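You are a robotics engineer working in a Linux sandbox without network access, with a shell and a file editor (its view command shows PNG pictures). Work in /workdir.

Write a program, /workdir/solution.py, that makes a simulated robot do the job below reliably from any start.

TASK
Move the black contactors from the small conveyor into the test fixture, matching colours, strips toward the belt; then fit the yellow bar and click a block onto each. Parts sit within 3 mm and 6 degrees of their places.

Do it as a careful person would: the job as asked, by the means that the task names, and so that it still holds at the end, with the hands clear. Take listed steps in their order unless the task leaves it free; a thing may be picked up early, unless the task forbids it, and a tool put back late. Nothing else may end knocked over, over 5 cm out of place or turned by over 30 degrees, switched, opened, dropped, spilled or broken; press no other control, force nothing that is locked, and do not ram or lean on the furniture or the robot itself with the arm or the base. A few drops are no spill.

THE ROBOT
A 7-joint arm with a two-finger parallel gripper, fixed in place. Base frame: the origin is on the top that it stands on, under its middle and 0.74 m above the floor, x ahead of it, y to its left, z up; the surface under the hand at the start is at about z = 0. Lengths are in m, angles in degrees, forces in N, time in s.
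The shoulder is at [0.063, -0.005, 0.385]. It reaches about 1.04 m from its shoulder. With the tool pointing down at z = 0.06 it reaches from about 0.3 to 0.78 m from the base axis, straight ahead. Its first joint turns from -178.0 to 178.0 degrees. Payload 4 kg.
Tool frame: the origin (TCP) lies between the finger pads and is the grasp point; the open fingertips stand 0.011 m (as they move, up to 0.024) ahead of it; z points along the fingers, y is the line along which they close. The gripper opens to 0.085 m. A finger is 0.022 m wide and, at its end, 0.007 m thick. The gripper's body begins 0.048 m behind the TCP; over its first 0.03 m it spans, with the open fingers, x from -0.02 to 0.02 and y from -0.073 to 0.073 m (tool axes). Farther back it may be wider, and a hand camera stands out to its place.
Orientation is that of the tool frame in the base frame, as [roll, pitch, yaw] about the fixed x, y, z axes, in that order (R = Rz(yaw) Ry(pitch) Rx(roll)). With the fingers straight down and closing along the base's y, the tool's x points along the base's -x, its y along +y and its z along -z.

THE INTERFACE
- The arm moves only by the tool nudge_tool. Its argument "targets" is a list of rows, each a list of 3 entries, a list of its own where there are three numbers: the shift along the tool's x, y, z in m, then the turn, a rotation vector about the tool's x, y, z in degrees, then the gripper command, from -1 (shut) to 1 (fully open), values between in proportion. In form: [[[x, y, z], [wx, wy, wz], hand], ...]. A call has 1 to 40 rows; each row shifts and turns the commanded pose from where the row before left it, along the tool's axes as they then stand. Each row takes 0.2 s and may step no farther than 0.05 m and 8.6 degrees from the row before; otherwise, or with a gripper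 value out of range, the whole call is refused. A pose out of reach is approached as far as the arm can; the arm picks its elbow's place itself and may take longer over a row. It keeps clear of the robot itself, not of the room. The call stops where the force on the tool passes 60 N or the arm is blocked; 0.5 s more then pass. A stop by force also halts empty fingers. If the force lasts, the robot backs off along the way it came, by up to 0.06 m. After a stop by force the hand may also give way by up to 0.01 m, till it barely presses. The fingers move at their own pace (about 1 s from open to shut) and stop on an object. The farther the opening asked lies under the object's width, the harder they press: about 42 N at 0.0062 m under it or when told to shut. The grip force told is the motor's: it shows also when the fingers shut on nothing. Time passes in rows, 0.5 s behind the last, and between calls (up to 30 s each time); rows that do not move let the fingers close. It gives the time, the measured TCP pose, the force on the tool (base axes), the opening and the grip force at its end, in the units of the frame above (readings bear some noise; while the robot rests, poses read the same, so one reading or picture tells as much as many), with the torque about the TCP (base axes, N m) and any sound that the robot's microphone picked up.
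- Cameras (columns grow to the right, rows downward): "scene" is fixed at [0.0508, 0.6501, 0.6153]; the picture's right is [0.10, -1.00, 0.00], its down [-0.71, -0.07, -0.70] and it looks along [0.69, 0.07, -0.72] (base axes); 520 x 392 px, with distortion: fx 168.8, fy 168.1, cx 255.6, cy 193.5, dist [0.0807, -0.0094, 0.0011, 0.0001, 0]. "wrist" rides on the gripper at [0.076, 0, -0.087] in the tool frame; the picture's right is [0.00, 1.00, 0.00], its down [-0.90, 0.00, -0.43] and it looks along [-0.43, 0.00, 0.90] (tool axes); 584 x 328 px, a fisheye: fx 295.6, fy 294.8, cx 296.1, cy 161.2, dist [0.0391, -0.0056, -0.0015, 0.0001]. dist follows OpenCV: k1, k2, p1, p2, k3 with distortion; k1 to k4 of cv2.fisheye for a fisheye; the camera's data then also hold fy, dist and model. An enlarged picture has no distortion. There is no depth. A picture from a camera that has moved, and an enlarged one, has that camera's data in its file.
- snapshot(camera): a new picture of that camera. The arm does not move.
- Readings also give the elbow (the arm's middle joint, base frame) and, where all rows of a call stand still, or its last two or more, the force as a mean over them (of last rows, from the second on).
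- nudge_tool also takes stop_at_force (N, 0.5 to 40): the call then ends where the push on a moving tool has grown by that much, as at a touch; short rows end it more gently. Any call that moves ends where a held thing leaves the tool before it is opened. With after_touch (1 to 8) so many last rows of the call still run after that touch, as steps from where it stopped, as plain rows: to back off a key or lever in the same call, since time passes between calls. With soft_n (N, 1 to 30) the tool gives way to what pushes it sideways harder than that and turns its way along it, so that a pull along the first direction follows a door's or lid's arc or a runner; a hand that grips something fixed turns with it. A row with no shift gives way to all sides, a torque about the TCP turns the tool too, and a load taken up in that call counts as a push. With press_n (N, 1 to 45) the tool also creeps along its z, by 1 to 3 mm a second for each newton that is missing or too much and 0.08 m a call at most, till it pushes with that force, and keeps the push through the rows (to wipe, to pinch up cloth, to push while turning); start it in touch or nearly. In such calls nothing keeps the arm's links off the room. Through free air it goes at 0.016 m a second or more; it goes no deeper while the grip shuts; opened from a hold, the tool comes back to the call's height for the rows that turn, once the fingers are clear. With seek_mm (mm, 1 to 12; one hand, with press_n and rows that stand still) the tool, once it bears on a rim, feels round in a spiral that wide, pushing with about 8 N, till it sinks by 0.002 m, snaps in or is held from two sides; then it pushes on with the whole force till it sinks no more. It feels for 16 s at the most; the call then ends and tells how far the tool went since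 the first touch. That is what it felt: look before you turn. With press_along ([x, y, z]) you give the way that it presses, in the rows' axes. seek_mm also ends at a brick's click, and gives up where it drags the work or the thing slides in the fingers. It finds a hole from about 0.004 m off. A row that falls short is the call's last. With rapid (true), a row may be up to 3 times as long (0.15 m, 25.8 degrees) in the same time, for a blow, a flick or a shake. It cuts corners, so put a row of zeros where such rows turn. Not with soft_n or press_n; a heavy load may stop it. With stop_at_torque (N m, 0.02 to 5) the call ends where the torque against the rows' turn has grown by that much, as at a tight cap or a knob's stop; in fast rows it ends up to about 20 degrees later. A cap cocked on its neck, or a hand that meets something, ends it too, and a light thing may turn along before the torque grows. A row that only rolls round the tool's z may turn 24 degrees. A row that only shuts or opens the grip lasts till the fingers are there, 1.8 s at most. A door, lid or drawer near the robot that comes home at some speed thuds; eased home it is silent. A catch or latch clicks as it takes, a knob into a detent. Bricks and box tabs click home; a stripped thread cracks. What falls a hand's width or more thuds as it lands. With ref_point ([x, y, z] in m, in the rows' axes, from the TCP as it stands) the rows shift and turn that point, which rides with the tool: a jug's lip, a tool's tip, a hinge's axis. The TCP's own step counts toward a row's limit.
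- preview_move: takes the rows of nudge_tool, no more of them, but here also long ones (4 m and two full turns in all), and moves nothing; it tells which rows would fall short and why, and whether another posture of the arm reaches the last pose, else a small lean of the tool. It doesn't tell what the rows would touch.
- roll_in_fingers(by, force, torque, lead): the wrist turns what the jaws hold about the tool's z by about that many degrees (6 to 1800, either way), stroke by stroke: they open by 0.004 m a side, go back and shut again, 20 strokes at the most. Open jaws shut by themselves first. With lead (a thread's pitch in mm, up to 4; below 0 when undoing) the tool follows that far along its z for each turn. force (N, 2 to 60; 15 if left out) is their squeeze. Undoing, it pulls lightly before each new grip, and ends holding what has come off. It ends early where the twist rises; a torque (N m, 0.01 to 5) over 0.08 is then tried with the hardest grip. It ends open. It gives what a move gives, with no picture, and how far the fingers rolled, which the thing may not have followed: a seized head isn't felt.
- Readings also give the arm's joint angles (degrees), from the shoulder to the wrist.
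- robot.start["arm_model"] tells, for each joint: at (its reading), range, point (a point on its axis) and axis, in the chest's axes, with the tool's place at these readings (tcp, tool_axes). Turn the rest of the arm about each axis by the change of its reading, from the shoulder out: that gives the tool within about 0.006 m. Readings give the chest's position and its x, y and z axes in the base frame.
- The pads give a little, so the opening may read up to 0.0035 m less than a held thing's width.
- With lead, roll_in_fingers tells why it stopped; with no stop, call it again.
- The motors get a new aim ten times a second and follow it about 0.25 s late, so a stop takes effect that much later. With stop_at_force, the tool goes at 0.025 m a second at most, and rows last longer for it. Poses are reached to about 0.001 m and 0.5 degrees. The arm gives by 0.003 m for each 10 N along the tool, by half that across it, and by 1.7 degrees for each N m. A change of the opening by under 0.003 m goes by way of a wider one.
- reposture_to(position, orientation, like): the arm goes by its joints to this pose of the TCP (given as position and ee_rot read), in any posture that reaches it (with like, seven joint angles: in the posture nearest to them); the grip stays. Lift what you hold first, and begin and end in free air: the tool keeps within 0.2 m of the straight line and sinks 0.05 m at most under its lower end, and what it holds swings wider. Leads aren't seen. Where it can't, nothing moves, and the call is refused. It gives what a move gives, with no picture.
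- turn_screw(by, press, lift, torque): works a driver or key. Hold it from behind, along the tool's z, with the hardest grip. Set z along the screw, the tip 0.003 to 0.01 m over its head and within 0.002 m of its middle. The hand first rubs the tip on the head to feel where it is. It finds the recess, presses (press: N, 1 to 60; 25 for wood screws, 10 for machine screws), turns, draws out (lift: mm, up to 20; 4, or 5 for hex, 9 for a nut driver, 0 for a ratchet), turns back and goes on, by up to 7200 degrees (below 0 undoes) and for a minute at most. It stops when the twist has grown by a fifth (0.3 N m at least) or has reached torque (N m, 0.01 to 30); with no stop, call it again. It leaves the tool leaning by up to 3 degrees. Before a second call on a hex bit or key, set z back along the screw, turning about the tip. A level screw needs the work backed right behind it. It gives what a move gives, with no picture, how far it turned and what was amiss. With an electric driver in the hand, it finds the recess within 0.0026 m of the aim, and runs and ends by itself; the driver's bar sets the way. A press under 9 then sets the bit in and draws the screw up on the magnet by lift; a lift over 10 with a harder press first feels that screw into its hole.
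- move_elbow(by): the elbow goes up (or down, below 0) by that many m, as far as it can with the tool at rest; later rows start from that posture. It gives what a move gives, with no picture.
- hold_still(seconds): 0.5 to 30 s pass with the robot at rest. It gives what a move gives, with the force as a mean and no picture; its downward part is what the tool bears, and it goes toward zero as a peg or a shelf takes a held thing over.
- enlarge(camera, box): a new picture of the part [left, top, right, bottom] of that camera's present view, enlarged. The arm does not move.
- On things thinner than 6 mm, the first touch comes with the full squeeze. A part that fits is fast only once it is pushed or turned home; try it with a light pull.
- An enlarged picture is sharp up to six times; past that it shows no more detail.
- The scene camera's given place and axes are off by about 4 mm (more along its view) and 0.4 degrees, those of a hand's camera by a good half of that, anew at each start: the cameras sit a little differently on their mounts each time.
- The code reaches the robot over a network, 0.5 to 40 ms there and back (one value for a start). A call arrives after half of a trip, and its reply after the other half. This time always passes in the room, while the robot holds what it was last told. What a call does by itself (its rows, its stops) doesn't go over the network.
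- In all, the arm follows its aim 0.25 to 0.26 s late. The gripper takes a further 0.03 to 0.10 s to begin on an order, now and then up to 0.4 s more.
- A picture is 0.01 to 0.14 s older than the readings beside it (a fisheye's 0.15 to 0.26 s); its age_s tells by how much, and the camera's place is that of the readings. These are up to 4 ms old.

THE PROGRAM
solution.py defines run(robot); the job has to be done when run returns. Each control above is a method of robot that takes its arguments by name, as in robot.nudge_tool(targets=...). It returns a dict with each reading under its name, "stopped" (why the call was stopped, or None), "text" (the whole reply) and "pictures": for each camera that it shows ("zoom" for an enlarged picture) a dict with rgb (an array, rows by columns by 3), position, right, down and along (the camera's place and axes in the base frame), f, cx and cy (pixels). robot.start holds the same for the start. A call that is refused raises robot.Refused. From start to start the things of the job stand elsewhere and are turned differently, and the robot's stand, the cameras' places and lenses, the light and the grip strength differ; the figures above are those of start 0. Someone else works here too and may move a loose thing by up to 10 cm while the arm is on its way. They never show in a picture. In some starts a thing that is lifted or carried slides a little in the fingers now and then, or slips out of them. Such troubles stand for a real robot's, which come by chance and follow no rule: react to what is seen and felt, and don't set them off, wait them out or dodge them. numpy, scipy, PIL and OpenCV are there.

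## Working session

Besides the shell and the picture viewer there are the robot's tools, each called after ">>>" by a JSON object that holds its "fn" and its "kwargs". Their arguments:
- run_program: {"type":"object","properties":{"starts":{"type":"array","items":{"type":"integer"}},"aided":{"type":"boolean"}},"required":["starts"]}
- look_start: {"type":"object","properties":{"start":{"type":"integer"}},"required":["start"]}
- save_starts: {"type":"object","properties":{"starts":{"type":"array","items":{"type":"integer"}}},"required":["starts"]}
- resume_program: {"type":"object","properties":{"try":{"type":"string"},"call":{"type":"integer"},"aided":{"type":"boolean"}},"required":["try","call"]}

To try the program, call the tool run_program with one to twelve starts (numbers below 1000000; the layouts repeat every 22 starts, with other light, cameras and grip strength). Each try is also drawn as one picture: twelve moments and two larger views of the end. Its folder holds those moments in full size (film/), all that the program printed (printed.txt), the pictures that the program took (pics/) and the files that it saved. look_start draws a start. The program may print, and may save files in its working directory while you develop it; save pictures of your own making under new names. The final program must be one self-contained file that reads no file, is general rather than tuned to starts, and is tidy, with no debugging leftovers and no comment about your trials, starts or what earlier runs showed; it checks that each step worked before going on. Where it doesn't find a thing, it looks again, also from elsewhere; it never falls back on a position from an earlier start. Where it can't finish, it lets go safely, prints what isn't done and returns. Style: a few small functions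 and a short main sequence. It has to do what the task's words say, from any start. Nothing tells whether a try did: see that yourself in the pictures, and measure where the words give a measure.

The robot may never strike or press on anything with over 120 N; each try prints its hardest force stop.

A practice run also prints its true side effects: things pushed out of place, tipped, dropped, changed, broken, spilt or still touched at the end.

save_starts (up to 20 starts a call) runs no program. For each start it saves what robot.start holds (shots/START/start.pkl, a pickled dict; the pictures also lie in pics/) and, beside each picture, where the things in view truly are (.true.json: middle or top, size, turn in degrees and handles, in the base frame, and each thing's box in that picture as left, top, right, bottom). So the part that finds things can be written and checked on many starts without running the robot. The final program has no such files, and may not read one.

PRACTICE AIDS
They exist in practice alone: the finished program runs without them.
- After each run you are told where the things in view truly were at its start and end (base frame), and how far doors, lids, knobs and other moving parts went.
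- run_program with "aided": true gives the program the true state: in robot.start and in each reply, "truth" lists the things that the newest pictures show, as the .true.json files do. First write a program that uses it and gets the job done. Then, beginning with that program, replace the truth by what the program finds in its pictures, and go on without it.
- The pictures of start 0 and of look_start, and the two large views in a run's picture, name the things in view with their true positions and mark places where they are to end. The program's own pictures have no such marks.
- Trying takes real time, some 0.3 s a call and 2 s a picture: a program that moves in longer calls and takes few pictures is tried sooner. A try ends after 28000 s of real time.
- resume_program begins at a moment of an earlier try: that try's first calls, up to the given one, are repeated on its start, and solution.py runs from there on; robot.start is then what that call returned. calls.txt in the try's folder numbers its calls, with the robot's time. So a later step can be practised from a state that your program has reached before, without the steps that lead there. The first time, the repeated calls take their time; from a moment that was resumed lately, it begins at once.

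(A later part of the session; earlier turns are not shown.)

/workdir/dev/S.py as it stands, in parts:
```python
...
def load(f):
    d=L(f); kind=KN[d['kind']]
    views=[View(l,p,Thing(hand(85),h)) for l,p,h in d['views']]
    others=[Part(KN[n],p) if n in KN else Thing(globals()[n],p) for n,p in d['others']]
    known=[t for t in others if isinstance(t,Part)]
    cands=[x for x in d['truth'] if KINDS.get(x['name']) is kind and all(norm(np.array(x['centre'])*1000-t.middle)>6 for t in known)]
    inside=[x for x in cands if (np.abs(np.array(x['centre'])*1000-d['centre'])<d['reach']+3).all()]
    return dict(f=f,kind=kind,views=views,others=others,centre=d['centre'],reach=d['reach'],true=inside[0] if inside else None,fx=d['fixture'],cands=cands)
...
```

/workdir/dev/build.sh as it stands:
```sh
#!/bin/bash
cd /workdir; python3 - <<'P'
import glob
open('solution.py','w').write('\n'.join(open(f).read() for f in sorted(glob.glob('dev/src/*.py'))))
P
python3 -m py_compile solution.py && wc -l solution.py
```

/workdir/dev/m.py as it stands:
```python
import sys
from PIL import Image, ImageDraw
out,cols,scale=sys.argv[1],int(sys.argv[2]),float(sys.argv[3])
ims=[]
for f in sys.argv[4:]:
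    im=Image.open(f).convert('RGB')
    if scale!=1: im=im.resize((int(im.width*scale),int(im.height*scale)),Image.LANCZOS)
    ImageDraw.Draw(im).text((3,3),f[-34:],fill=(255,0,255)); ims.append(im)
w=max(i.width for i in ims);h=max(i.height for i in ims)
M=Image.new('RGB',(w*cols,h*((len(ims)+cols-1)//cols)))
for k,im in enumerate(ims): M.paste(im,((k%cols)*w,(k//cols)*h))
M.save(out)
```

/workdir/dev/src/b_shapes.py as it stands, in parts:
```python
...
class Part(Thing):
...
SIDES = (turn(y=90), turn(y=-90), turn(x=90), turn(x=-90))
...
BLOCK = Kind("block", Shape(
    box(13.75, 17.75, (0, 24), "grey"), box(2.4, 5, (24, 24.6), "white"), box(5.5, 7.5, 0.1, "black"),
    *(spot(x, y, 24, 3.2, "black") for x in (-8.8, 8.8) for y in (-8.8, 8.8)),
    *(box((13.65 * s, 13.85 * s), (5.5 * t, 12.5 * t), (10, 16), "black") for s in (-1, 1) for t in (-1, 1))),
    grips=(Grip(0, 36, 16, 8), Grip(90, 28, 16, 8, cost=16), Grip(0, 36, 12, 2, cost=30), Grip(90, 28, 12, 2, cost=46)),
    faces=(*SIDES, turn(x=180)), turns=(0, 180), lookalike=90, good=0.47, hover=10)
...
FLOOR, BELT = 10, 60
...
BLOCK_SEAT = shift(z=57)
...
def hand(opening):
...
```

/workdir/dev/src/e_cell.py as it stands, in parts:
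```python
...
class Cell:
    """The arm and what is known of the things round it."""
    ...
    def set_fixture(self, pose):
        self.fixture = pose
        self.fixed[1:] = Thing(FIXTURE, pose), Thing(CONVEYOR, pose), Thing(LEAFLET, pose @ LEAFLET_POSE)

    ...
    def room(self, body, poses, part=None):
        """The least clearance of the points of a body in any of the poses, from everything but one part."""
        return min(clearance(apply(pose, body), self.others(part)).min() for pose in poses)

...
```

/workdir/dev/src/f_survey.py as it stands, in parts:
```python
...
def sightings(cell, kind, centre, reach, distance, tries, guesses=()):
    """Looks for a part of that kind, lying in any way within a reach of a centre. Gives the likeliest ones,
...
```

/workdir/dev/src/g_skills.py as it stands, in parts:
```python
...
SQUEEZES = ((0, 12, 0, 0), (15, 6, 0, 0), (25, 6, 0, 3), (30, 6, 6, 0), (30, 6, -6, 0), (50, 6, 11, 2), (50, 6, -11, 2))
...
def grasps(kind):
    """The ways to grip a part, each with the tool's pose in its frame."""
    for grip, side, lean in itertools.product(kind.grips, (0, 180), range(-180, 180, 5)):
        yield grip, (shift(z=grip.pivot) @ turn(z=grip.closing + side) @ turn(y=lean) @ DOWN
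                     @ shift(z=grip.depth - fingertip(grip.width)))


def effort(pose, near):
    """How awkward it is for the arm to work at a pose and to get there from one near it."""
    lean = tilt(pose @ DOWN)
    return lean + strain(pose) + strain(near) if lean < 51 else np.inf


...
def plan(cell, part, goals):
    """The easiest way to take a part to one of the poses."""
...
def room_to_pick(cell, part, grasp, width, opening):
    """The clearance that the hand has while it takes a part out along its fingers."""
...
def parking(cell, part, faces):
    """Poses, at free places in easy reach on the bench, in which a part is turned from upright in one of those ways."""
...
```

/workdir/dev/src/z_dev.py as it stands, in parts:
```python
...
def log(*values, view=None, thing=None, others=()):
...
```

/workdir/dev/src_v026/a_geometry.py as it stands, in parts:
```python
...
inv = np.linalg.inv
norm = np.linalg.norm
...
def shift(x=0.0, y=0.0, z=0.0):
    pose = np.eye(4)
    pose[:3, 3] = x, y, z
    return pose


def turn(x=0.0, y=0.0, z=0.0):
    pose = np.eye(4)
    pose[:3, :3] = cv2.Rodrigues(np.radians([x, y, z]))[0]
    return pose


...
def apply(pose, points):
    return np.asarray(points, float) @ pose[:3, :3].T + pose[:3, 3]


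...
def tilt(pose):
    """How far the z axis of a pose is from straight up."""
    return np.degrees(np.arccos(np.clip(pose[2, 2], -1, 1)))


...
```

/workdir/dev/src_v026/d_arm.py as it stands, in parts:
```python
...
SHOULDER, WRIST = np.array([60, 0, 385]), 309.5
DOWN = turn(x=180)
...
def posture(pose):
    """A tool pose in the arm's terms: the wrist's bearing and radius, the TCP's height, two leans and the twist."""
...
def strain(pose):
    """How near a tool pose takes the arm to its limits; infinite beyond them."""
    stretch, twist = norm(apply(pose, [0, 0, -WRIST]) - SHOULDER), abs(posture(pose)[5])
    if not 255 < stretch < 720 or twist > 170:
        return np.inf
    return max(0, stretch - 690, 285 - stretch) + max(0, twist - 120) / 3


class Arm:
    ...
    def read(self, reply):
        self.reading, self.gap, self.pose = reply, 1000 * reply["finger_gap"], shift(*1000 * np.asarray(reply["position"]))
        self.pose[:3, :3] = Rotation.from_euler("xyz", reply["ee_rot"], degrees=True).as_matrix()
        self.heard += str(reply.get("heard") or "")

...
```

```bash
cd /workdir; tail -12 runs/030_start71/log.txt | cut -c1-200; tail -8 runs/030_start71/joints.txt | cut -c1-200; cat dev/S.py | head -40
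```

```text
c111 t448    refine bar 0.88 <269.0 538.2 55.0 | -0.0 0.1 -179.9>  [o022] TRUE-EST [-0.  -0.2 -0.4] dyaw -0.1 tilt 0/0.0
c111 t454   plan bar 341.70 40 52 49.99 85.34 39.99 -114.52 <-260.0 40.0 9.9 | -0.0 -90.0 -0.0> 
c113 t469    refine bar 0.86 <268.4 537.8 55.0 | -0.0 0.1 -179.8>  [o023] TRUE-EST [ 0.6  0.2 -0.4] dyaw -0.2 tilt 0/0.0
c116 t475   gripped 39.70 <-0.1 1.0 1.2 | 0.1 0.2 -0.1> 
c120 t491     ! nudge_tool stopped in row 10: the force on the tool changed by as much as was ask None [-0.0034, 0.5772, 0.0334] 0.04 [-0.6, -0.1, -0.1] 
c120 t491   set down <7.9 -0.2 -1.0 | 0.2 -0.2 0.0> 
c125 t501    refine bar 0.89 <26.6 577.7 10.0 | 0.6 -90.0 0.6>  [o024] TRUE-EST [-0.2 -0.5  0. ] dyaw 74.0 tilt 90/90.0
c125 t502   plan bar 351.21 40 46 50.01 109.20 39.99 77.58 <-99.8 0.0 39.8 | 4.7 179.9 -0.0> 
c128 t511    refine bar 0.87 <26.4 577.5 10.0 | 0.7 -90.0 0.6>  [o025] TRUE-EST [-0.  -0.3  0. ] dyaw 73.9 tilt 90/90.0
c131 t516   gripped 40.00 <-0.5 -0.1 1.6 | -0.1 0.1 0.1> 
c133 t520     ! nudge_tool stopped in row 14: the held thing left the tool; the commanded pose is None [0.0956, 0.5177, 0.0872] 0.03 [-1.1, -0.4, -0.5] 
c134 t522 end 
126 nudge_tool 410.8 [0.0628, 0.5787, 0.1306] [-180.0, -49.8, -179.3] [44.0, 87.6, -70.6, 60.9, 25.9, 70.8, 94.5] 0.0465 [0.6, -1.3, 0.6]
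127 nudge_tool 412.9 [0.0639, 0.5786, 0.0718] [-179.9, -49.8, -179.3] [44.9, 92.7, -68.5, 58.3, 27.3, 68.9, 98.4] 0.0465 [-0.1, -0.1, -0.2]
129 nudge_tool 415.4 [0.0464, 0.5772, 0.0602] [-179.9, -49.8, -179.3] [45.5, 94.2, -69.5, 60.0, 29.5, 66.7, 96.7] 0.0465 [-0.2, -0.6, 0.3]
130 nudge_tool 418.1 [0.0153, 0.577, 0.0327] [-179.9, -49.8, -179.3] [47.6, 96.3, -68.3, 61.4, 30.2, 62.2, 96.2] 0.0465 [-0.1, -1.1, -0.1]
131 nudge_tool 419.4 [0.0152, 0.5772, 0.0323] [180.0, -50.1, -179.3] [47.6, 96.5, -68.4, 61.2, 30.1, 62.3, 96.4] 0.04 [0.2, 0.4, 0.6]
132 nudge_tool 422.0 [0.0609, 0.5775, 0.071] [180.0, -50.1, -179.2] [44.8, 93.3, -69.5, 58.7, 28.3, 68.8, 97.8] 0.04 [0.3, 0.3, -1.6]
133 nudge_tool 425.4 [0.0956, 0.5177, 0.0872] [-166.6, -7.2, 178.2] [60.1, 70.7, -50.6, 72.1, 42.3, 71.2, 67.9] 0.0312 [-1.1, -0.4, -0.5]
134 nudge_tool 428.1 [0.0946, 0.5183, 0.2198] [-166.6, -7.2, 178.1] [59.7, 59.9, -54.6, 67.7, 35.3, 83.9, 69.9] 0.0854 [0.1, 0.5, -0.3]
from D import *
KN={k.name:k for k in (RED,BLUE,BLOCK,BAR)}
def load(f):
    d=L(f); kind=KN[d['kind']]
    views=[View(l,p,Thing(hand(85),h)) for l,p,h in d['views']]
    others=[Part(KN[n],p) if n in KN else Thing(globals()[n],p) for n,p in d['others']]
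    known=[t for t in others if isinstance(t,Part)]
    cands=[x for x in d['truth'] if KINDS.get(x['name']) is kind and all(norm(np.array(x['centre'])*1000-t.middle)>6 for t in known)]
    inside=[x for x in cands if (np.abs(np.array(x['centre'])*1000-d['centre'])<d['reach']+3).all()]
    return dict(f=f,kind=kind,views=views,others=others,centre=d['centre'],reach=d['reach'],true=inside[0] if inside else None,fx=d['fixture'],cands=cands)
if __name__=='__main__':
    for run in sys.argv[1:]:
        pos=[];neg=[]
        for f in sorted(glob.glob(f'/workdir/runs/{run}/s[0-9]*.pkl')):
            d=L(f); s=load(f); tag=f[-7:-4]+('F' if s['reach'][0]>50 else 'N')+s['kind'].name[:3]
            (pos if s['true'] else neg).append(tag)
        print(run,'POS',' '.join(pos),'NEG',len(neg))
```

```bash
cd /workdir; cat > dev/t50.py <<'E'
from S import *
class C: pass
for f in sys.argv[1:]:
    s=load(f); cell=C(); cell.others=lambda p=None:s['others']
    import D
    D.look_round=lambda *a: s['views']
    t0=time.time(); res=D.sightings(cell,s['kind'],s['centre'],s['reach'],0,3 if s['reach'][0]>50 else 7)
    true=np.array(s['cands'][0]['centre'])*1000
    print(f[-12:],'true tilt',s['cands'][0]['tilt'],' | '.join('q%.2f t%.0f d%s'%(q,tilt(p.pose),(p.middle-true).round()) for q,p in res[:4]),'%.0fs'%(time.time()-t0),flush=True)
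E
export OMP_NUM_THREADS=1; R=runs/026_start66; (python3 dev/t50.py $R/s326.pkl $R/s342.pkl $R/s358.pkl > /tmp/o0 2>&1 & python3 dev/t50.py $R/s332.pkl $R/s364.pkl > /tmp/o1 2>&1; wait); cat /tmp/o0 /tmp/o1
```

```text
t66/s326.pkl true tilt 178 q0.90 t178 d[ 0. -0. -1.] | q0.69 t87 d[ 7. 34.  7.] | q0.68 t90 d[7. 4. 7.] | q0.67 t90 d[  8. -57.   9.] 33s
t66/s342.pkl true tilt 178 q0.90 t177 d[-1. -0.  0.] | q0.64 t93 d[-8. 55.  5.] | q0.64 t92 d[ 7. 12.  8.] | q0.64 t92 d[ 7. -4.  9.] 46s
t66/s358.pkl true tilt 178 q0.89 t177 d[-1. -0.  0.] | q0.88 t178 d[-0.  0. -1.] | q0.63 t92 d[  7. -12.   8.] | q0.58 t92 d[   9. -128.   11.] 40s
t66/s332.pkl true tilt 178 q0.77 t178 d[ -0. -19.   1.] | q0.68 t90 d[ -8. -18.   8.] | q0.68 t93 d[  7. -22.   8.] | q0.68 t93 d[  7. -16.   8.] 20s
t66/s364.pkl true tilt 178 q0.81 t178 d[-1.  0.  0.] | q0.81 t178 d[-1.  0.  0.] | q0.81 t178 d[-1. -0.  0.] | q0.71 t91 d[-8. -5.  8.] 27s
```

```bash
cd /workdir; sed -i "s/^_P_DROP = .*/_P_DROP = {'red contactor': 0.15, 'blue contactor': 0.15, 'bar': 0.5, 'block': 0.3}/" dev/src/z_dev.py; bash dev/build.sh
```

```text
1406 solution.py
```

>>> {"fn": "run_program", "kwargs": {"starts": [67,70,72,74,76,77], "aided": true}}

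```text
start 67: the program ran to its end; ended at 1083 s after 326 calls; force stops 0; side effects: none; picture: runs/031_start67/film.png
truly, at the start (base frame, m): low volt contactor middle [0.538, -0.056, 0.091], turned -134.0 degrees; mini contactor middle [0.596, 0.002, 0.091], turned -137.0 degrees; low volt contactor middle [0.663, 0.067, 0.091], turned 49.0 degrees; mini contactor middle [0.712, 0.118, 0.091], turned -134.0 degrees; mini contactor middle [0.773, 0.176, 0.091], turned 42.0 degrees; clamping bar middle [0.552, 0.292, 0.013], turned -138.0 degrees; auxiliary block middle [0.353, 0.114, 0.012], turned -136.0 degrees; auxiliary block middle [0.255, 0.134, 0.012], turned -113.0 degrees; auxiliary block middle [0.38, 0.033, 0.012], turned -41.0 degrees; auxiliary block middle [0.434, -0.035, 0.012], turned -140.0 degrees; auxiliary block middle [0.473, -0.153, 0.012], turned -130.0 degrees; leaflet middle [0.784, -0.045, 0.243], turned -135.0 degrees
truly, at the end (base frame, m): low volt contactor middle [0.487, 0.076, 0.041], turned -135.0 degrees; mini contactor middle [0.536, 0.126, 0.041], turned -135.0 degrees; low volt contactor middle [0.635, 0.225, 0.041], turned -135.0 degrees; mini contactor middle [0.685, 0.274, 0.041], turned -134.0 degrees; mini contactor middle [0.585, 0.176, 0.041], turned -135.0 degrees; clamping bar middle [0.57, 0.19, 0.067], turned -135.0 degrees; auxiliary block middle [0.487, 0.076, 0.079], turned -135.0 degrees; auxiliary block middle [0.536, 0.126, 0.079], turned 45.0 degrees; auxiliary block middle [0.585, 0.176, 0.079], turned 45.0 degrees; auxiliary block middle [0.635, 0.225, 0.079], turned 45.0 degrees; auxiliary block middle [0.685, 0.274, 0.079], turned -135.0 degrees; leaflet middle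 [0.784, -0.045, 0.243], turned -135.0 degrees
Trying again: a part slipped out of the fingers.
Trying again: a part slipped out of the fingers.
Done: loading the contactors.
Done: fitting the bar.
Trying again: a part slipped out of the fingers.
Trying again: a part slipped out of the fingers.
Trying again: the fingers did not get hold of a block.
Done: clicking on the blocks.
Done: the final check.

start 70: the program ran to its end; ended at 3525 s after 682 calls; force stops 0; side effects: none; picture: runs/031_start70/film.png
truly, at the start (base frame, m): low volt contactor middle [0.42, 0.341, 0.091], turned -89.0 degrees; mini contactor middle [0.42, 0.423, 0.091], turned -91.0 degrees; low volt contactor middle [0.42, 0.505, 0.091], turned 91.0 degrees; mini contactor middle [0.421, 0.584, 0.091], turned -91.0 degrees; mini contactor middle [0.42, 0.669, 0.091], turned 89.0 degrees; clamping bar middle [0.188, 0.621, 0.013], turned -90.0 degrees; auxiliary block middle [0.173, 0.351, 0.012], turned -49.0 degrees; auxiliary block middle [0.207, 0.231, 0.012], turned -62.0 degrees; auxiliary block middle [0.276, 0.268, 0.012], turned -26.0 degrees; auxiliary block middle [0.226, 0.163, 0.012], turned -110.0 degrees; auxiliary block middle [0.475, 0.222, 0.012], turned -122.0 degrees
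truly, at the end (base frame, m): low volt contactor middle [0.29, 0.398, 0.041], turned -90.0 degrees; mini contactor middle [0.29, 0.538, 0.041], turned -90.0 degrees; low volt contactor middle [0.29, 0.609, 0.041], turned -90.0 degrees; mini contactor middle [0.29, 0.678, 0.041], turned -90.0 degrees; mini contactor middle [0.29, 0.468, 0.041], turned -90.0 degrees; clamping bar middle [0.268, 0.538, 0.067], turned -90.0 degrees; auxiliary block middle [0.29, 0.538, 0.079], turned -90.0 degrees; auxiliary block middle [0.29, 0.398, 0.079], turned 90.0 degrees; auxiliary block middle [0.355, 0.417, 0.014], turned 157.0 degrees; auxiliary block middle [0.29, 0.468, 0.079], turned -90.0 degrees; auxiliary block middle [0.29, 0.609, 0.079], turned -90.0 degrees; contact carrier middle [0.365, -0.082, 0.017], turned -88.0 degrees; leaflet middle [0.59, 0.53, 0.243], turned -90.0 degrees; copper coil middle [0.28, -0.082, 0.012], turned -85.0 degrees; magnet core middle [0.205, -0.082, 0.015], turned -94.0 degrees; upper housing middle [0.395, -0.197, 0.018], turned -93.0 degrees
Trying again: a part slipped out of the fingers.
Done: loading the contactors.
Trying again: a bar has shifted.
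Trying again: a part slipped out of the fingers.
Done: fitting the bar.
Trying again: a part slipped out of the fingers.
Not done: clicking on the blocks, the final check (not every place could be filled).

start 72: the program ran to its end; ended at 1101 s after 358 calls; force stops 0; side effects: none; picture: runs/031_start72/film.png
truly, at the start (base frame, m): low volt contactor middle [0.535, -0.056, 0.091], turned -131.0 degrees; mini contactor middle [0.596, 0.002, 0.091], turned -137.0 degrees; low volt contactor middle [0.65, 0.06, 0.091], turned 45.0 degrees; mini contactor middle [0.724, 0.129, 0.091], turned -128.0 degrees; mini contactor middle [0.792, 0.2, 0.091], turned 48.0 degrees; clamping bar middle [0.48, 0.25, 0.013], turned -144.0 degrees; auxiliary block middle [0.335, 0.048, 0.012], turned -137.0 degrees; auxiliary block middle [0.28, -0.003, 0.012], turned -137.0 degrees; auxiliary block middle [0.423, -0.025, 0.012], turned -38.0 degrees; auxiliary block middle [0.254, 0.038, 0.012], turned -138.0 degrees; auxiliary block middle [0.407, -0.127, 0.012], turned -123.0 degrees; leaflet middle [0.784, -0.045, 0.243], turned -135.0 degrees
truly, at the end (base frame, m): low volt contactor middle [0.487, 0.076, 0.041], turned -135.0 degrees; mini contactor middle [0.536, 0.126, 0.041], turned -135.0 degrees; low volt contactor middle [0.635, 0.224, 0.041], turned -135.0 degrees; mini contactor middle [0.685, 0.274, 0.041], turned -135.0 degrees; mini contactor middle [0.585, 0.175, 0.041], turned -135.0 degrees; clamping bar middle [0.57, 0.191, 0.067], turned -135.0 degrees; auxiliary block middle [0.487, 0.076, 0.079], turned -135.0 degrees; auxiliary block middle [0.585, 0.175, 0.079], turned 45.0 degrees; auxiliary block middle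 [0.635, 0.224, 0.079], turned 45.0 degrees; auxiliary block middle [0.536, 0.126, 0.079], turned 45.0 degrees; auxiliary block middle [0.685, 0.274, 0.079], turned -135.0 degrees; leaflet middle [0.784, -0.045, 0.243], turned -135.0 degrees
Trying again: a part slipped out of the fingers.
Trying again: a part slipped out of the fingers.
Trying again: the arm was stopped: stopped in row 3: the held thing left the tool; the commanded pose is now the measured one.
Done: loading the contactors.
Done: fitting the bar.
Trying again: a part slipped out of the fingers.
Trying again: a part slipped out of the fingers.
Done: clicking on the blocks.
Done: the final check.

start 74: the program ran to its end; ended at 1110 s after 333 calls; force stops 0; side effects: none; picture: runs/031_start74/film.png
truly, at the start (base frame, m): low volt contactor middle [0.538, -0.056, 0.091], turned -134.0 degrees; mini contactor middle [0.593, -0.002, 0.091], turned -132.0 degrees; low volt contactor middle [0.657, 0.061, 0.091], turned 52.0 degrees; mini contactor middle [0.705, 0.109, 0.091], turned -135.0 degrees; mini contactor middle [0.78, 0.188, 0.091], turned 47.0 degrees; clamping bar middle [0.521, 0.293, 0.013], turned -143.0 degrees; auxiliary block middle [0.283, 0.174, 0.012], turned -103.0 degrees; auxiliary block middle [0.238, 0.083, 0.012], turned -123.0 degrees; auxiliary block middle [0.312, 0.042, 0.012], turned -48.0 degrees; auxiliary block middle [0.331, -0.047, 0.012], turned -107.0 degrees; auxiliary block middle [0.459, -0.128, 0.012], turned -126.0 degrees; contact carrier middle [0.2, -0.316, 0.017], turned -133.0 degrees; copper coil middle [0.14, -0.256, 0.012], turned -130.0 degrees; upper housing middle [0.14, -0.419, 0.018], turned -138.0 degrees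; leaflet middle [0.784, -0.045, 0.243], turned -135.0 degrees
truly, at the end (base frame, m): low volt contactor middle [0.486, 0.076, 0.041], turned -135.0 degrees; mini contactor middle [0.536, 0.126, 0.041], turned -135.0 degrees; low volt contactor middle [0.635, 0.225, 0.041], turned -135.0 degrees; mini contactor middle [0.685, 0.275, 0.041], turned -135.0 degrees; mini contactor middle [0.586, 0.175, 0.041], turned -135.0 degrees; clamping bar middle [0.57, 0.191, 0.067], turned -135.0 degrees; auxiliary block middle [0.536, 0.126, 0.079], turned -135.0 degrees; auxiliary block middle [0.486, 0.076, 0.079], turned -135.0 degrees; auxiliary block middle [0.586, 0.175, 0.079], turned -135.0 degrees; auxiliary block middle [0.685, 0.275, 0.079], turned 45.0 degrees; auxiliary block middle [0.635, 0.225, 0.079], turned 45.0 degrees; leaflet middle [0.784, -0.045, 0.243], turned -135.0 degrees
Trying again: a part slipped out of the fingers.
Done: loading the contactors.
Done: fitting the bar.
Trying again: a part slipped out of the fingers.
Done: clicking on the blocks.
Done: the final check.

start 76: the program ran to its end; ended at 2607 s after 492 calls; force stops 0; side effects: none; picture: runs/031_start76/film.png
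truly, at the start (base frame, m): low volt contactor middle [0.54, -0.053, 0.091], turned -135.0 degrees; mini contactor middle [0.591, -0.006, 0.091], turned -137.0 degrees; low volt contactor middle [0.654, 0.055, 0.091], turned 45.0 degrees; mini contactor middle [0.72, 0.121, 0.091], turned -135.0 degrees; mini contactor middle [0.77, 0.176, 0.091], turned 44.0 degrees; clamping bar middle [0.553, 0.289, 0.013], turned -130.0 degrees; auxiliary block middle [0.269, 0.128, 0.012], turned -157.0 degrees; auxiliary block middle [0.298, 0.064, 0.012], turned -157.0 degrees; auxiliary block middle [0.364, 0.116, 0.012], turned -85.0 degrees; auxiliary block middle [0.351, 0.041, 0.012], turned -147.0 degrees; auxiliary block middle [0.33, -0.068, 0.012], turned -166.0 degrees; leaflet middle [0.786, -0.042, 0.243], turned -135.0 degrees
truly, at the end (base frame, m): low volt contactor middle [0.487, 0.076, 0.041], turned -135.0 degrees; mini contactor middle [0.536, 0.126, 0.041], turned -135.0 degrees; low volt contactor middle [0.635, 0.224, 0.041], turned -135.0 degrees; mini contactor middle [0.685, 0.274, 0.041], turned -135.0 degrees; mini contactor middle [0.586, 0.175, 0.041], turned -136.0 degrees; clamping bar middle [0.57, 0.191, 0.067], turned -135.0 degrees; auxiliary block middle [0.635, 0.224, 0.079], turned -135.0 degrees; auxiliary block middle [0.536, 0.126, 0.079], turned -135.0 degrees; auxiliary block middle [0.39, 0.305, 0.012], turned -118.0 degrees; auxiliary block middle [0.487, 0.076, 0.079], turned -135.0 degrees; auxiliary block middle [0.685, 0.274, 0.079], turned 45.0 degrees
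Done: loading the contactors.
Done: fitting the bar.
Trying again: a part slipped out of the fingers.
Trying again: a part slipped out of the fingers.
Not done: clicking on the blocks, the final check (not every place could be filled).

start 77: the program ran to its end; ended at 1399 s after 318 calls; force stops 0; side effects: none; picture: runs/031_start77/film.png
truly, at the start (base frame, m): low volt contactor middle [0.42, 0.341, 0.091], turned -89.0 degrees; mini contactor middle [0.417, 0.43, 0.091], turned -92.0 degrees; low volt contactor middle [0.424, 0.496, 0.091], turned 91.0 degrees; mini contactor middle [0.42, 0.587, 0.091], turned -89.0 degrees; mini contactor middle [0.424, 0.692, 0.091], turned 89.0 degrees; clamping bar middle [0.153, 0.521, 0.013], turned -97.0 degrees; auxiliary block middle [0.076, 0.373, 0.012], turned -109.0 degrees; auxiliary block middle [0.228, 0.222, 0.012], turned -91.0 degrees; auxiliary block middle [0.158, 0.28, 0.012], turned 30.0 degrees; auxiliary block middle [0.279, 0.178, 0.012], turned -108.0 degrees; auxiliary block middle [0.376, 0.235, 0.012], turned -91.0 degrees
truly, at the end (base frame, m): low volt contactor middle [0.29, 0.398, 0.041], turned -90.0 degrees; mini contactor middle [0.29, 0.468, 0.041], turned -90.0 degrees; low volt contactor middle [0.29, 0.608, 0.041], turned -90.0 degrees; mini contactor middle [0.29, 0.678, 0.041], turned -90.0 degrees; mini contactor middle [0.29, 0.538, 0.041], turned -90.0 degrees; clamping bar middle [0.268, 0.538, 0.067], turned -90.0 degrees; auxiliary block middle [0.296, 0.569, 0.075], turned -90.0 degrees; auxiliary block middle [0.29, 0.468, 0.079], turned -90.0 degrees; auxiliary block middle [0.29, 0.398, 0.079], turned -90.0 degrees; auxiliary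 block middle [0.29, 0.608, 0.079], turned -90.0 degrees; auxiliary block middle [0.29, 0.678, 0.079], turned -90.0 degrees; leaflet middle [0.585, 0.523, 0.243], turned -90.0 degrees
Trying again: a part slipped out of the fingers.
Done: loading the contactors.
Done: fitting the bar.
Trying again: a part slipped out of the fingers.
Trying again: a part slipped out of the fingers.
Trying again: a block is not where it was.
Not done: clicking on the blocks, the final check (not every place could be filled).
```

```bash
cd /workdir; K=6 python3 dev/rec.py 031_start76 | cut -c1-170; K=3 python3 dev/rec.py 031_start70 | cut -c1-170 | tail -22;  K=3 python3 dev/rec.py 031_start77 | cut -c1-170 | tail -32
```

```text
== 031_start76
c196 INJECT block 3 10
c197 !! a part slipped out of the fingers 
   true [(auxi [-14 -357 12] 0)]
   c203 [-9 -353 58] 3 F q0.47 g107 d2 t0/6.8
   c209 [-13 -356 11] 3 N q0.59 g109 d1 t0/0.6
   c209 plan block cost 14 w36/48 lean 4>5 to <0.0 140.0 67.0 gap 36.10
c228 INJECT block 6 19
c229 !! a part slipped out of the fingers 
   true [(auxi [-230 -46 12] 180)]
   c235 [-88 -148 58] 3 F q0.36 g-4 d56 t0/82.1
   c241 [-51 -70 16] 3 N q0.39 g-5 d58 t0/66.7
   c247 [-50 -141 11] 3 N q0.25 g-5 d55 t0/92.0
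   c253 [-238 -148 58] 3 F q0.36 g149 d12 t180/83.6
   c259 [-220 -49 17] 3 N q0.48 g157 d1 t180/179.6
   c265 [-230 -46 11] 3 N q0.47 g157 d1 t180/177.6
   (+36) c484 [24 59 76] 3 N q0.28 g-7 d31 t0/83.0
   c129 set down <-0.9 0.0 0.3 | 0.3 -0.1 0.1>
   c134 plan blue cost 116 w45/57 lean 50>40 to <-200.0 -140.0 -0.0 gap 44.50
   c143 set down <0.7 0.1 1.4 | 0.3 0.0 0.1>
   c148 plan blue cost 0 w58/70 lean 0>0 to <0.0 -140.0 10.0 gap 57.70
c222 !! a bar has shifted 
   c225 plan bar cost 47 w12/24 lean 0>0 to <-22.2 -0.0 55.0 gap 10.90
c231 INJECT bar 10 15
c232 !! a part slipped out of the fingers 
   true [(clam [-22 -0 67] 0)]
   c238 [-120 84 58] 3 F q0.72 g-6 d17 t0/148.7
   c244 [-270 84 58] 3 F q0.04 g141 d333 t0/156.7
   c250 [-120 -66 58] 3 F q0.81 g-11 d17 t0/174.8
   (+3) c268 [-23 -0 67] 3 N q0.79 g-3 d1 t0/1.2
   c271 plan block cost 10 w36/48 lean 5>5 to <0.0 -140.0 67.0 gap 36.20
c316 INJECT block 10 27
c317 !! a part slipped out of the fingers 
   true [(auxi [65 -121 14] 90)]
   c323 [9 -119 58] 3 F q0.46 g-7 d30 t0/95.9
   c329 [8 -105 71] 3 N q0.43 g-8 d24 t0/99.7
   c335 [3 -27 69] 3 N q0.47 g-6 d25 t0/100.0
   (+43) c595 [178 173 97] 3 N q0.29 g-1 d190 t0/96.4
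   c595 plan block cost 0 w36/48 lean 0>0 to <0.0 70.0 67.0 gap 36.20
== 031_start77
c49 INJECT red 9 17
c50 !! a part slipped out of the fingers 
   true [(mini [-1 -70 41] 0)]
   c56 [-0 -70 58] 3 F q0.73 g-3 d88 t0/178.3
   true [(mini [-1 -70 41] 0) (mini [-0 -69 41] 0)]
   c63 [0 -141 -11] 3 N q0.64 g-3 d88 t0/178.3
   true [(mini [-0 -69 41] 0)]
   c69 [-1 -68 40] 3 N q0.81 g-0 d1 t0/0.5
   c69 plan blue cost 0 w58/70 lean 0>0 to <0.0 -140.0 10.0 gap 57.70
c181 INJECT block 12 19
c182 !! a part slipped out of the fingers 
   true [(auxi [6 32 75] 36)]
   c188 [-86 -44 58] 3 F q0.43 g-6 d38 t0/88.6
   c194 [-3 -111 72] 3 N q0.43 g-5 d33 t0/100.0
   c201 [-48 -71 4] 3 N q0.35 g-2 d48 t0/91.4
   (+6) c237 [6 32 75] 3 N q0.74 g2 d0 t36/36.8
   c237 plan block cost 8 w36/48 lean 0>0 to <0.0 -70.0 67.0 gap 36.40
c255 INJECT block 3 10
c256 !! a part slipped out of the fingers 
   true [(auxi [-9 -361 12] 0)]
   c265 [-12 -360 58] 3 F q0.54 g-11 d1 t0/1.6
   c271 [-9 -361 12] 3 N q0.62 g69 d1 t0/1.0
   c271 plan block cost 34 w28/40 lean 1>0 to <0.0 70.0 67.0 gap 28.20
c286 !! a block is not where it was 
   true [(auxi [46 -336 12] 0)]
   c292 [86 -304 58] 3 F q0.51 g49 d1 t0/5.0
   c298 [47 -336 12] 3 N q0.64 g50 d1 t0/1.4
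   c298 plan block cost 38 w28/40 lean 5>5 to <0.0 140.0 67.0 gap 28.30
```

```bash
cd /workdir; cat > dev/real.py <<'E'
import glob,re,sys
for f in sorted(glob.glob('/workdir/runs/0[2-9]*/log.txt')):
    L=open(f).read().splitlines(); run=f.split('/')[-2]
    try: J={int(l.split()[0]):l for l in open(f.replace('log.txt','joints.txt'))}
    except: continue
    for i,l in enumerate(L):
        if 'TROUBLE' in l and ('slipped' in l or 'left the tool' in l or 'between the fingers' in l):
            prev=[j for j in range(i) if 'gripped' in L[j]][-1]
            if any('INJECT' in x for x in L[prev:i]): continue
            kind=[L[j] for j in range(prev) if ' plan ' in L[j]][-1].split()[3]
            c0,c1=int(L[prev].split()[0][1:]),int(l.split()[0][1:])
            t=lambda c: float(J[max(k for k in J if k<=c)].split()[2])
            nxt=next((x for x in L[i:i+12] if 'UNKNOWN' in x and '[(' in x),'')
            print(run,kind,'calls+%d'%(c1-c0),'dt %.1f'%(t(c1)-t(c0)),' '.join(l.split()[3:8]),'|',re.sub(r'\.0','',nxt.split('UNKNOWN')[-1].split('window')[0])[:60])
E
python3 dev/real.py; tail -30 runs/031_start76/log.txt | cut -c1-140 | tail -12;  grep sighting runs/031_start76/log.txt | awk '$6>0.45' | cut -c1-170
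```

```text
020_start1 red calls+2 dt 5.2 a part slipped out of | 
020_start9 block calls+2 dt 5.1 a part slipped out of | 
021_start12 blue calls+1 dt 2.3 a part slipped out of |  [('low ', [-120, -114, 31], 0), ('mini', [48, 83, 49], 71)]
021_start12 blue calls+1 dt 2.9 a part slipped out of | 
022_start32 red calls+1 dt 2.6 a part slipped out of |  [('mini', [130, 135, 91], 0)] 
022_start32 red calls+2 dt 7.5 a part slipped out of |  [('mini', [-1, -1, 41], 0), ('mini', [57, 6, 71], 46)] 
022_start32 red calls+1 dt 2.3 a part slipped out of |  [('mini', [-1, -1, 41], 0)] 
022_start44 blue calls+3 dt 7.8 the blue contactor is not | 
023_start46 bar calls+1 dt 2.1 a part slipped out of |  [('clam', [-105, -17, 13], 0)] 
023_start50 blue calls+1 dt 2.5 a part slipped out of |  [('low ', [132, -200, 95], 8), ('auxi', [88, -340, 12], 0)]
023_start51 blue calls+2 dt 4.4 a part slipped out of |  [('low ', [146, -179, 96], 12)] 
023_start51 red calls+2 dt 7.0 a part slipped out of |  [('mini', [-1, 141, 41], 0)] 
026_start66 red calls+1 dt 2.5 a part slipped out of |  [('mini', [131, 44, 91], 0)] 
026_start66 red calls+1 dt 2.8 a part slipped out of |  [('mini', [8, 7, 52], 23)] 
026_start66 bar calls+1 dt 2.0 a part slipped out of |  [('clam', [-145, -28, 13], 0)] 
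c472 t3496    UNKNOWN [('auxi', [-230.0, -46.0, 12.0], 180)] window [3.0, 105.0, 64.0] 3 
c472 t3518    sighting 90 block 0.36 <673.4 259.6 53.1 | 112.4 49.7 -99.6> -7.73  [o129] TRUE-EST [ 20.7  22.3 -10. ] dyaw 57.9 tilt 0/99.5
c472 t3518    sighting 90 block 0.36 <672.4 258.4 61.1 | 112.0 11.8 -75.8> -6.99  [o130] TRUE-EST [ 21.6  23.7 -17.8] dyaw -14.4 tilt 0/100.
c478 t3545    UNKNOWN [('auxi', [-230.0, -46.0, 12.0], 180)] window [-361.0, 163.0, 113.0] 3 
c478 t3566    sighting 90 block 0.32 <426.8 542.7 135.9 | -36.1 120.2 -78.2> 317.50  [o131] TRUE-EST [ -45.  -229.5 -119.9] dyaw -69.3 tilt 
c478 t3566    sighting 90 block 0.30 <425.7 547.5 123.9 | -37.0 119.7 -78.1> 317.21  [o132] TRUE-EST [ -44.  -234.5 -107.9] dyaw -70.1 tilt 
c484 t3590    UNKNOWN [('auxi', [-230.0, -46.0, 12.0], 180)] window [24.0, 59.0, 76.0] 3 
c484 t3613    sighting 90 block 0.28 <667.4 199.6 66.4 | -68.2 -47.7 11.6> -6.71  [o133] TRUE-EST [-24.2  15.4  11.1] dyaw -83.4 tilt 0/83.0
c484 t3613    sighting 90 block 0.28 <639.8 207.0 68.0 | -24.9 99.2 -97.7> -3.81  [o134] TRUE-EST [-12.8  26.2  10.2] dyaw -86.8 tilt 0/86.1
c488 t3691    refine block 0.61 <389.7 304.5 23.3 | 42.5 174.6 0.6>  [o135] TRUE-EST [0.2 0.4 1. ] dyaw -0.6 tilt 180/179.6
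c491 t3761    refine block 0.61 <390.1 304.6 23.3 | 42.6 174.6 0.6>  [o136] TRUE-EST [-0.2  0.4  1. ] dyaw -0.6 tilt 180/179.6
c492 t3835 end 
c203 t727    sighting 230 block 0.47 <326.6 -67.3 -1.1 | 6.5 -3.5 -80.1> 106.92  [o044] TRUE-EST [-1.3 -0.2  1. ] dyaw 0.1 tilt 0/6.8
c209 t803    sighting 90 block 0.59 <324.3 -68.6 -0.6 | -0.2 -0.6 -80.0> 109.07  [o046] TRUE-EST [-0.2  0.5  0.3] dyaw 0.1 tilt 0/0.6
c209 t803    sighting 90 block 0.59 <324.2 -68.8 -0.5 | -0.6 -0.6 -80.1> 109.17  [o047] TRUE-EST [-0.2  0.6  0.3] dyaw 0.1 tilt 0/0.8
c259 t1265    sighting 90 block 0.48 <389.9 304.8 23.3 | 42.8 174.6 0.6> 157.35  [o059] TRUE-EST [-0.   0.2  1. ] dyaw -0.5 tilt 180/179.6
c259 t1265    sighting 90 block 0.47 <389.9 304.8 23.5 | -174.4 43.7 -4.0> 156.69  [o060] TRUE-EST [-0.4  0.3  0.8] dyaw 0.1 tilt 180/177.5
c265 t1332    sighting 90 block 0.47 <389.9 304.8 23.3 | 173.0 -43.1 2.6> 156.54  [o061] TRUE-EST [-0.2  0.7  0.9] dyaw -0.1 tilt 180/177.6
c289 t1703    sighting 230 block 0.48 <569.8 157.6 80.2 | 34.5 -81.9 37.9> 0.95  [o069] TRUE-EST [-25.4 -22.8  -1.9] dyaw 72.7 tilt 0/86.7
c307 t1943    sighting 230 block 0.52 <493.5 63.7 64.3 | 85.7 -39.7 -29.8> -10.23  [o075] TRUE-EST [ 2.  21.  15.3] dyaw -0.4 tilt 0/93.0
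c349 t2386    sighting 230 block 0.52 <584.0 173.2 49.8 | 86.3 -35.9 -34.9> -10.16  [o089] TRUE-EST [10.6 10.4 -8.4] dyaw -0.9 tilt 0/91.5
c374 t2637    sighting 230 block 0.46 <667.0 258.7 81.2 | 23.9 -85.6 47.3> 0.19  [o097] TRUE-EST [-23.4 -26.   -3.2] dyaw 17.1 tilt 0/85.6
```

```bash
cd /workdir; cat > dev/t51.py <<'E'
from S import *
def mkcell(f):
    s=load(f)
    class R: start=L('/workdir/shots/0/start.pkl')
    cell=Cell(R); cell.set_fixture(s['fx']); cell.fixed+=[t for t in s['others'] if isinstance(t,Part)]
    return cell,s
if __name__=='__main__':
    cell,s=mkcell('runs/031_start76/s484.pkl'); fx=cell.fixture
    print([(t.kind.name[:5],apply(inv(fx),t.pose[:3,3]).round()) for t in cell.fixed if isinstance(t,Part)])
    part=Part(BLOCK,shift(389.7,304.5,23.3)@turn(42.5,174.6,0.6)); cell.parts=[part]
    goals=[fx@shift(0,0,FLOOR)@BLOCK_SEAT]
    for angle in (0,90,180):
        poses = parking(cell, part, [face for face in (turn(), *part.kind.faces) if round(tilt(face)) == angle])
        costs=[plan(cell, Part(part.kind, pose), goals).cost for pose in poses]
        print(angle,len(poses),np.round(costs))
        goals=[p for p,c in zip(poses,costs) if c<np.inf]
        print('  direct',plan(cell,part,goals).cost)
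E
OMP_NUM_THREADS=1 python3 dev/t51.py; python3 dev/m.py dev/a.png 3 0.6 runs/031_start76/o059.jpg runs/031_start76/o135.jpg $(grep -E '^c237 .*sighting' runs/031_start77/log.txt | head -1 | grep -o 'o[0-9][0-9][0-9]' | sed 's#.*#runs/031_start77/&.jpg#')
```

```text
[('blue ', array([  -0., -140.,   10.])), ('red c', array([ -0., -70.,  10.])), ('red c', array([-0., -0., 10.])), ('blue ', array([ 0., 69., 10.])), ('red c', array([  0., 139.,  10.])), ('bar', array([-21.,   0.,  55.])), ('block', array([   0., -140.,   67.])), ('block', array([  0., -70.,  67.])), ('block', array([ 0., 70., 67.])), ('block', array([  0., 140.,  67.]))]
0 12 [18. 18. 18. 18. 18. 18. 18. 18. 18. 18. 18. 18.]
  direct inf
90 48 [161. 161. 152. 152. 159.  inf  inf  inf  inf  inf 159.  inf  inf 150.  inf  inf  inf  inf  inf 150. 159.  inf  inf 164.  inf 164. 159.  inf 152. 150.  inf
  inf  inf  inf 152. 150.  inf 161. 163.  inf 163.  inf  inf 161.  inf  inf 152. 153.]
  direct inf
180 12 [inf inf inf inf inf inf inf inf inf inf inf inf]
  direct inf
```

View /workdir/dev/a.png

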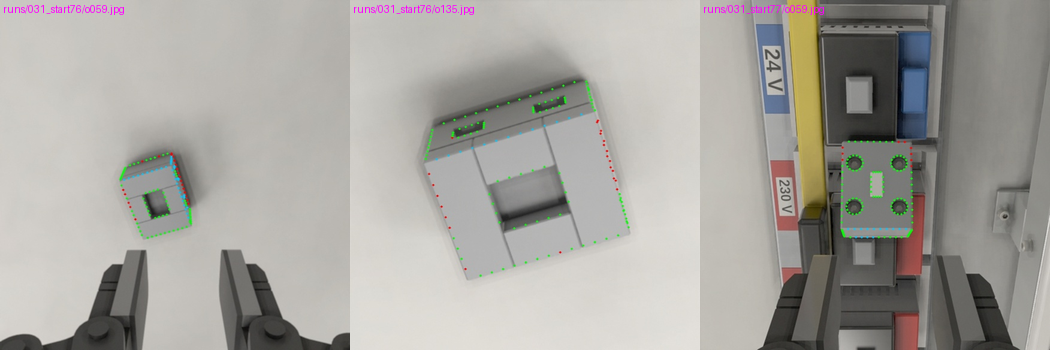

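```bash
cd /workdir; cat > dev/t52.py <<'E'
from t51 import *
import D, collections
cell,s=mkcell('runs/031_start76/s484.pkl'); fx=cell.fixture
part=Part(BLOCK,shift(389.7,304.5,23.3)@turn(42.5,174.6,0.6)); cell.parts=[part]
ups=parking(cell,part,[turn()])
sides=parking(cell,part,SIDES)
for P in sides[:16]:
    a=plan(cell,Part(BLOCK,P),ups); b=plan(cell,part,[P]); 
    f=lambda w,p: 'inf' if w.grasp is None else '%.0f w%d lean %.0f>%.0f twist %.0f>%.0f'%(w.cost,w.width,tilt(p@w.grasp@DOWN),tilt(w.goal@w.grasp@DOWN),posture(p@w.grasp)[5],posture(w.goal@w.grasp)[5])
    print((inv(fx)@P)[:3,3].round(),(inv(fx)@P)[:3,2].round(),(inv(fx)@P)[:3,1].round(),'up:',f(a,P),'| from inv:',f(b,part.pose))
for grip,g in grasps(BLOCK):
    T=part.pose@g
    if 39<tilt(T@DOWN)<51 and grip.pivot==12: print(grip.width,'lean %.0f'%tilt(T@DOWN),'twist %.0f'%posture(T)[5],'strain %.0f'%strain(T),[round(room_to_pick(cell,part,g@shift(a,0,-u),grip.width,grip.width+p),1) for _,p,a,u in SQUEEZES])
E
OMP_NUM_THREADS=1 python3 dev/t52.py
```

```text
[ 160. -320.   14.] [-0. -1.  0.] [ 1. -0.  0.] up: 161 w36 lean 50>40 twist 103>77 | from inv: inf
[ 160. -320.   14.] [-0. -1.  0.] [-1.  0. -0.] up: 161 w36 lean 50>40 twist 103>77 | from inv: inf
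[ 160. -320.   18.] [-0. -1.  0.] [-0.  0.  1.] up: 152 w28 lean 50>40 twist 103>78 | from inv: inf
[ 160. -320.   18.] [ 0. -1.  0.] [ 0. -0. -1.] up: 152 w28 lean 50>40 twist 103>78 | from inv: inf
[-140.  -20.   14.] [-1. -0.  0.] [ 0. -1. -0.] up: 159 w36 lean 50>40 twist -109>77 | from inv: inf
[-140.  -20.   14.] [-0. -1.  0.] [ 1. -0.  0.] up: inf | from inv: 179 w36 lean 50>40 twist -104>9
[-140.  -20.   14.] [ 1. -0.  0.] [0. 1. 0.] up: inf | from inv: 167 w36 lean 40>50 twist -49>-106
[-140.  -20.   14.] [0. 1. 0.] [-1.  0. -0.] up: inf | from inv: 169 w36 lean 45>45 twist 79>23
[-140.  -20.   14.] [1. 0. 0.] [ 0. -1. -0.] up: inf | from inv: 167 w36 lean 40>50 twist -49>-106
[-140.  -20.   14.] [0. 1. 0.] [ 1. -0.  0.] up: inf | from inv: 169 w36 lean 45>45 twist 79>23
[-140.  -20.   14.] [-1.  0.  0.] [0. 1. 0.] up: 159 w36 lean 50>40 twist -109>77 | from inv: inf
[-140.  -20.   14.] [-0. -1.  0.] [-1.  0. -0.] up: inf | from inv: 179 w36 lean 50>40 twist -104>9
[-140.  -20.   18.] [-0.  1.  0.] [-0. -0.  1.] up: inf | from inv: 183 w28 lean 40>50 twist 13>25
[-140.  -20.   18.] [-1.  0.  0.] [ 0. -0.  1.] up: 150 w28 lean 50>40 twist -109>78 | from inv: inf
[-140.  -20.   18.] [-0. -1.  0.] [-0.  0.  1.] up: inf | from inv: 284 w28 lean 45>45 twist -167>9
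[-140.  -20.   18.] [ 1. -0.  0.] [-0. -0.  1.] up: inf | from inv: 172 w28 lean 40>50 twist 13>-106
36 lean 40 twist -49 strain 0 [np.float64(2.5), np.float64(2.5), np.float64(4.8), 0, np.float64(6.3), 0, np.float64(11.1)]
36 lean 45 twist -47 strain 0 [np.float64(-0.9), np.float64(-0.9), np.float64(-0.2), 0, np.float64(3.3), 0, np.float64(7.9)]
36 lean 50 twist -46 strain 0 [0, 0, 0, 0, 0, 0, np.float64(-4.8)]
36 lean 50 twist -104 strain 0 [np.float64(1.3), np.float64(1.4), np.float64(3.3), np.float64(6.0), 0, np.float64(11.1), 0]
36 lean 45 twist -101 strain 0 [np.float64(1.8), np.float64(1.9), np.float64(4.0), np.float64(6.1), 0, np.float64(11.1), 0]
36 lean 40 twist -98 strain 0 [np.float64(2.4), np.float64(2.5), np.float64(4.7), np.float64(6.3), 0, np.float64(11.1), 0]
36 lean 40 twist 82 strain 0 [np.float64(2.4), np.float64(2.5), np.float64(4.7), 0, np.float64(6.3), 0, np.float64(11.1)]
36 lean 45 twist 79 strain 0 [np.float64(1.8), np.float64(1.9), np.float64(4.0), 0, np.float64(6.1), 0, np.float64(11.1)]
36 lean 50 twist 76 strain 0 [0, 0, 0, 0, 0, 0, np.float64(1.7)]
36 lean 50 twist 134 strain 5 [np.float64(1.4), np.float64(1.4), np.float64(3.3), np.float64(6.0), 0, np.float64(11.1), 0]
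36 lean 45 twist 133 strain 4 [np.float64(1.9), np.float64(1.9), np.float64(4.0), np.float64(6.1), 0, np.float64(11.1), 0]
36 lean 40 twist 131 strain 4 [np.float64(2.5), np.float64(2.5), np.float64(4.8), np.float64(6.3), 0, np.float64(11.1), 0]
28 lean 40 twist -144 strain 9 [np.float64(2.5), np.float64(2.6), np.float64(4.8), 0, np.float64(6.5), 0, np.float64(11.2)]
28 lean 45 twist -141 strain 13 [np.float64(2.0), np.float64(2.0), np.float64(4.1), 0, np.float64(6.2), 0, np.float64(11.2)]
28 lean 50 twist -137 strain 13 [0, 0, 0, 0, 0, 0, np.float64(1.9)]
28 lean 50 twist -167 strain 35 [np.float64(1.5), np.float64(1.5), np.float64(3.5), np.float64(6.1), 0, np.float64(11.2), 0]
28 lean 45 twist -167 strain 16 [np.float64(2.1), np.float64(2.1), np.float64(4.2), np.float64(6.3), 0, np.float64(11.2), 0]
28 lean 40 twist -167 strain 16 [np.float64(2.7), np.float64(2.7), np.float64(5.0), np.float64(6.5), 0, np.float64(11.2), 0]
28 lean 40 twist 13 strain 0 [np.float64(2.7), np.float64(2.7), np.float64(5.0), 0, np.float64(6.5), 0, np.float64(11.2)]
28 lean 45 twist 13 strain 0 [np.float64(2.1), np.float64(2.1), np.float64(4.2), 0, np.float64(6.3), 0, np.float64(11.2)]
28 lean 50 twist 13 strain 19 [0, 0, 0, 0, 0, 0, np.float64(3.9)]
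28 lean 50 twist 43 strain 7 [np.float64(1.5), np.float64(1.5), np.float64(3.4), np.float64(6.1), 0, np.float64(11.2), 0]
28 lean 45 twist 39 strain 6 [np.float64(2.0), np.float64(2.0), np.float64(4.1), np.float64(6.2), 0, np.float64(11.2), 0]
28 lean 40 twist 36 strain 1 [np.float64(2.5), np.float64(2.6), np.float64(4.8), np.float64(6.5), 0, np.float64(11.2), 0]
```

```bash
cd /workdir; cat > dev/t52.py <<'E'
from t51 import *
cell,s=mkcell('runs/031_start76/s484.pkl'); fx=cell.fixture
part=Part(BLOCK,shift(389.7,304.5,23.3)@turn(42.5,174.6,0.6)); cell.parts=[part]
ups=parking(cell,part,[turn()]); print([(inv(fx)@P)[:2,3].round().tolist() for P in ups[::4]])
sides=parking(cell,part,SIDES); q=Part(BLOCK,sides[5])
for grip,g in grasps(BLOCK):
    T=q.pose@g
    if 39<tilt(T@DOWN)<51 and grip.pivot==12 and tilt(g@DOWN)<51:
        print(grip.width,'lean %.0f'%tilt(T@DOWN),'twist %.0f'%posture(T)[5],'strain %.0f %.0f'%(strain(T),strain(T@shift(z=-60))),'stretch %.0f'%norm(apply(T@shift(z=-60),[0,0,-WRIST])-SHOULDER),[float(round(room_to_pick(cell,q,g@shift(a,0,-u),grip.width,grip.width+p),1)) for _,p,a,u in SQUEEZES])
        print('    ',[('%.0f/%.1f'%(effort(U@g,shift(z=60)@U@g),cell.room(hand(42).skin,[U@g],part))) for U in ups])
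E
OMP_NUM_THREADS=1 python3 dev/t52.py
```

```text
[[-140.0, -20.0], [-140.0, -80.0], [160.0, -380.0]]
36 lean 40 twist -157 strain 12 inf stretch 249 [5.2, 5.2, 7.5, 1.3, 9.0, 0.0, 13.8]
     ['55/-12.7', 'inf/2.8', '50/2.8', '68/2.8', '57/-12.7', 'inf/2.8', '50/2.8', 'inf/2.8', 'inf/2.5', '58/-21.4', 'inf/2.5', '50/2.5']
36 lean 45 twist -155 strain 12 inf stretch 236 [4.6, 4.6, 6.7, 0.3, 8.8, 0.0, 13.8]
     ['49/-10.3', 'inf/3.4', '45/3.4', '54/3.4', '51/-10.3', 'inf/3.3', '45/3.3', 'inf/3.3', '78/3.1', '52/-11.4', 'inf/3.1', '45/3.1']
36 lean 50 twist -153 strain 11 inf stretch 230 [0.0, 0.0, 0.0, 0.0, 0.0, 0.0, 4.7]
     ['43/-4.6', 'inf/4.0', '40/4.0', '40/4.0', '45/-8.1', 'inf/4.0', '40/4.0', 'inf/4.0', '73/3.7', '46/-9.1', 'inf/3.7', '40/3.7']
36 lean 50 twist 27 strain 0 inf stretch 230 [4.0, 4.0, 6.0, 8.6, 0.0, 13.8, 0.0]
     ['40/-15.2', '65/4.0', '40/4.0', '65/4.0', '40/-11.7', '40/4.0', '40/4.0', 'inf/4.0', '40/3.7', '40/-25.0', 'inf/3.7', '40/3.7']
36 lean 45 twist 25 strain 0 inf stretch 236 [4.6, 4.6, 6.7, 8.8, 0.3, 13.8, 0.0]
     ['45/-13.4', 'inf/3.4', '45/3.4', '78/3.4', '45/-8.0', '45/3.3', '45/3.3', 'inf/3.3', '45/3.1', '45/-26.3', 'inf/3.1', '45/3.1']
36 lean 40 twist 23 strain 0 inf stretch 249 [5.2, 5.2, 7.5, 9.0, 1.3, 13.8, 0.0]
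     ['50/-12.6', 'inf/-6.1', '50/-6.1', '91/-6.2', '50/-10.9', '56/-6.1', '50/-6.2', 'inf/-6.3', '51/-6.5', '50/-22.9', 'inf/-6.4', '50/-6.5']
```

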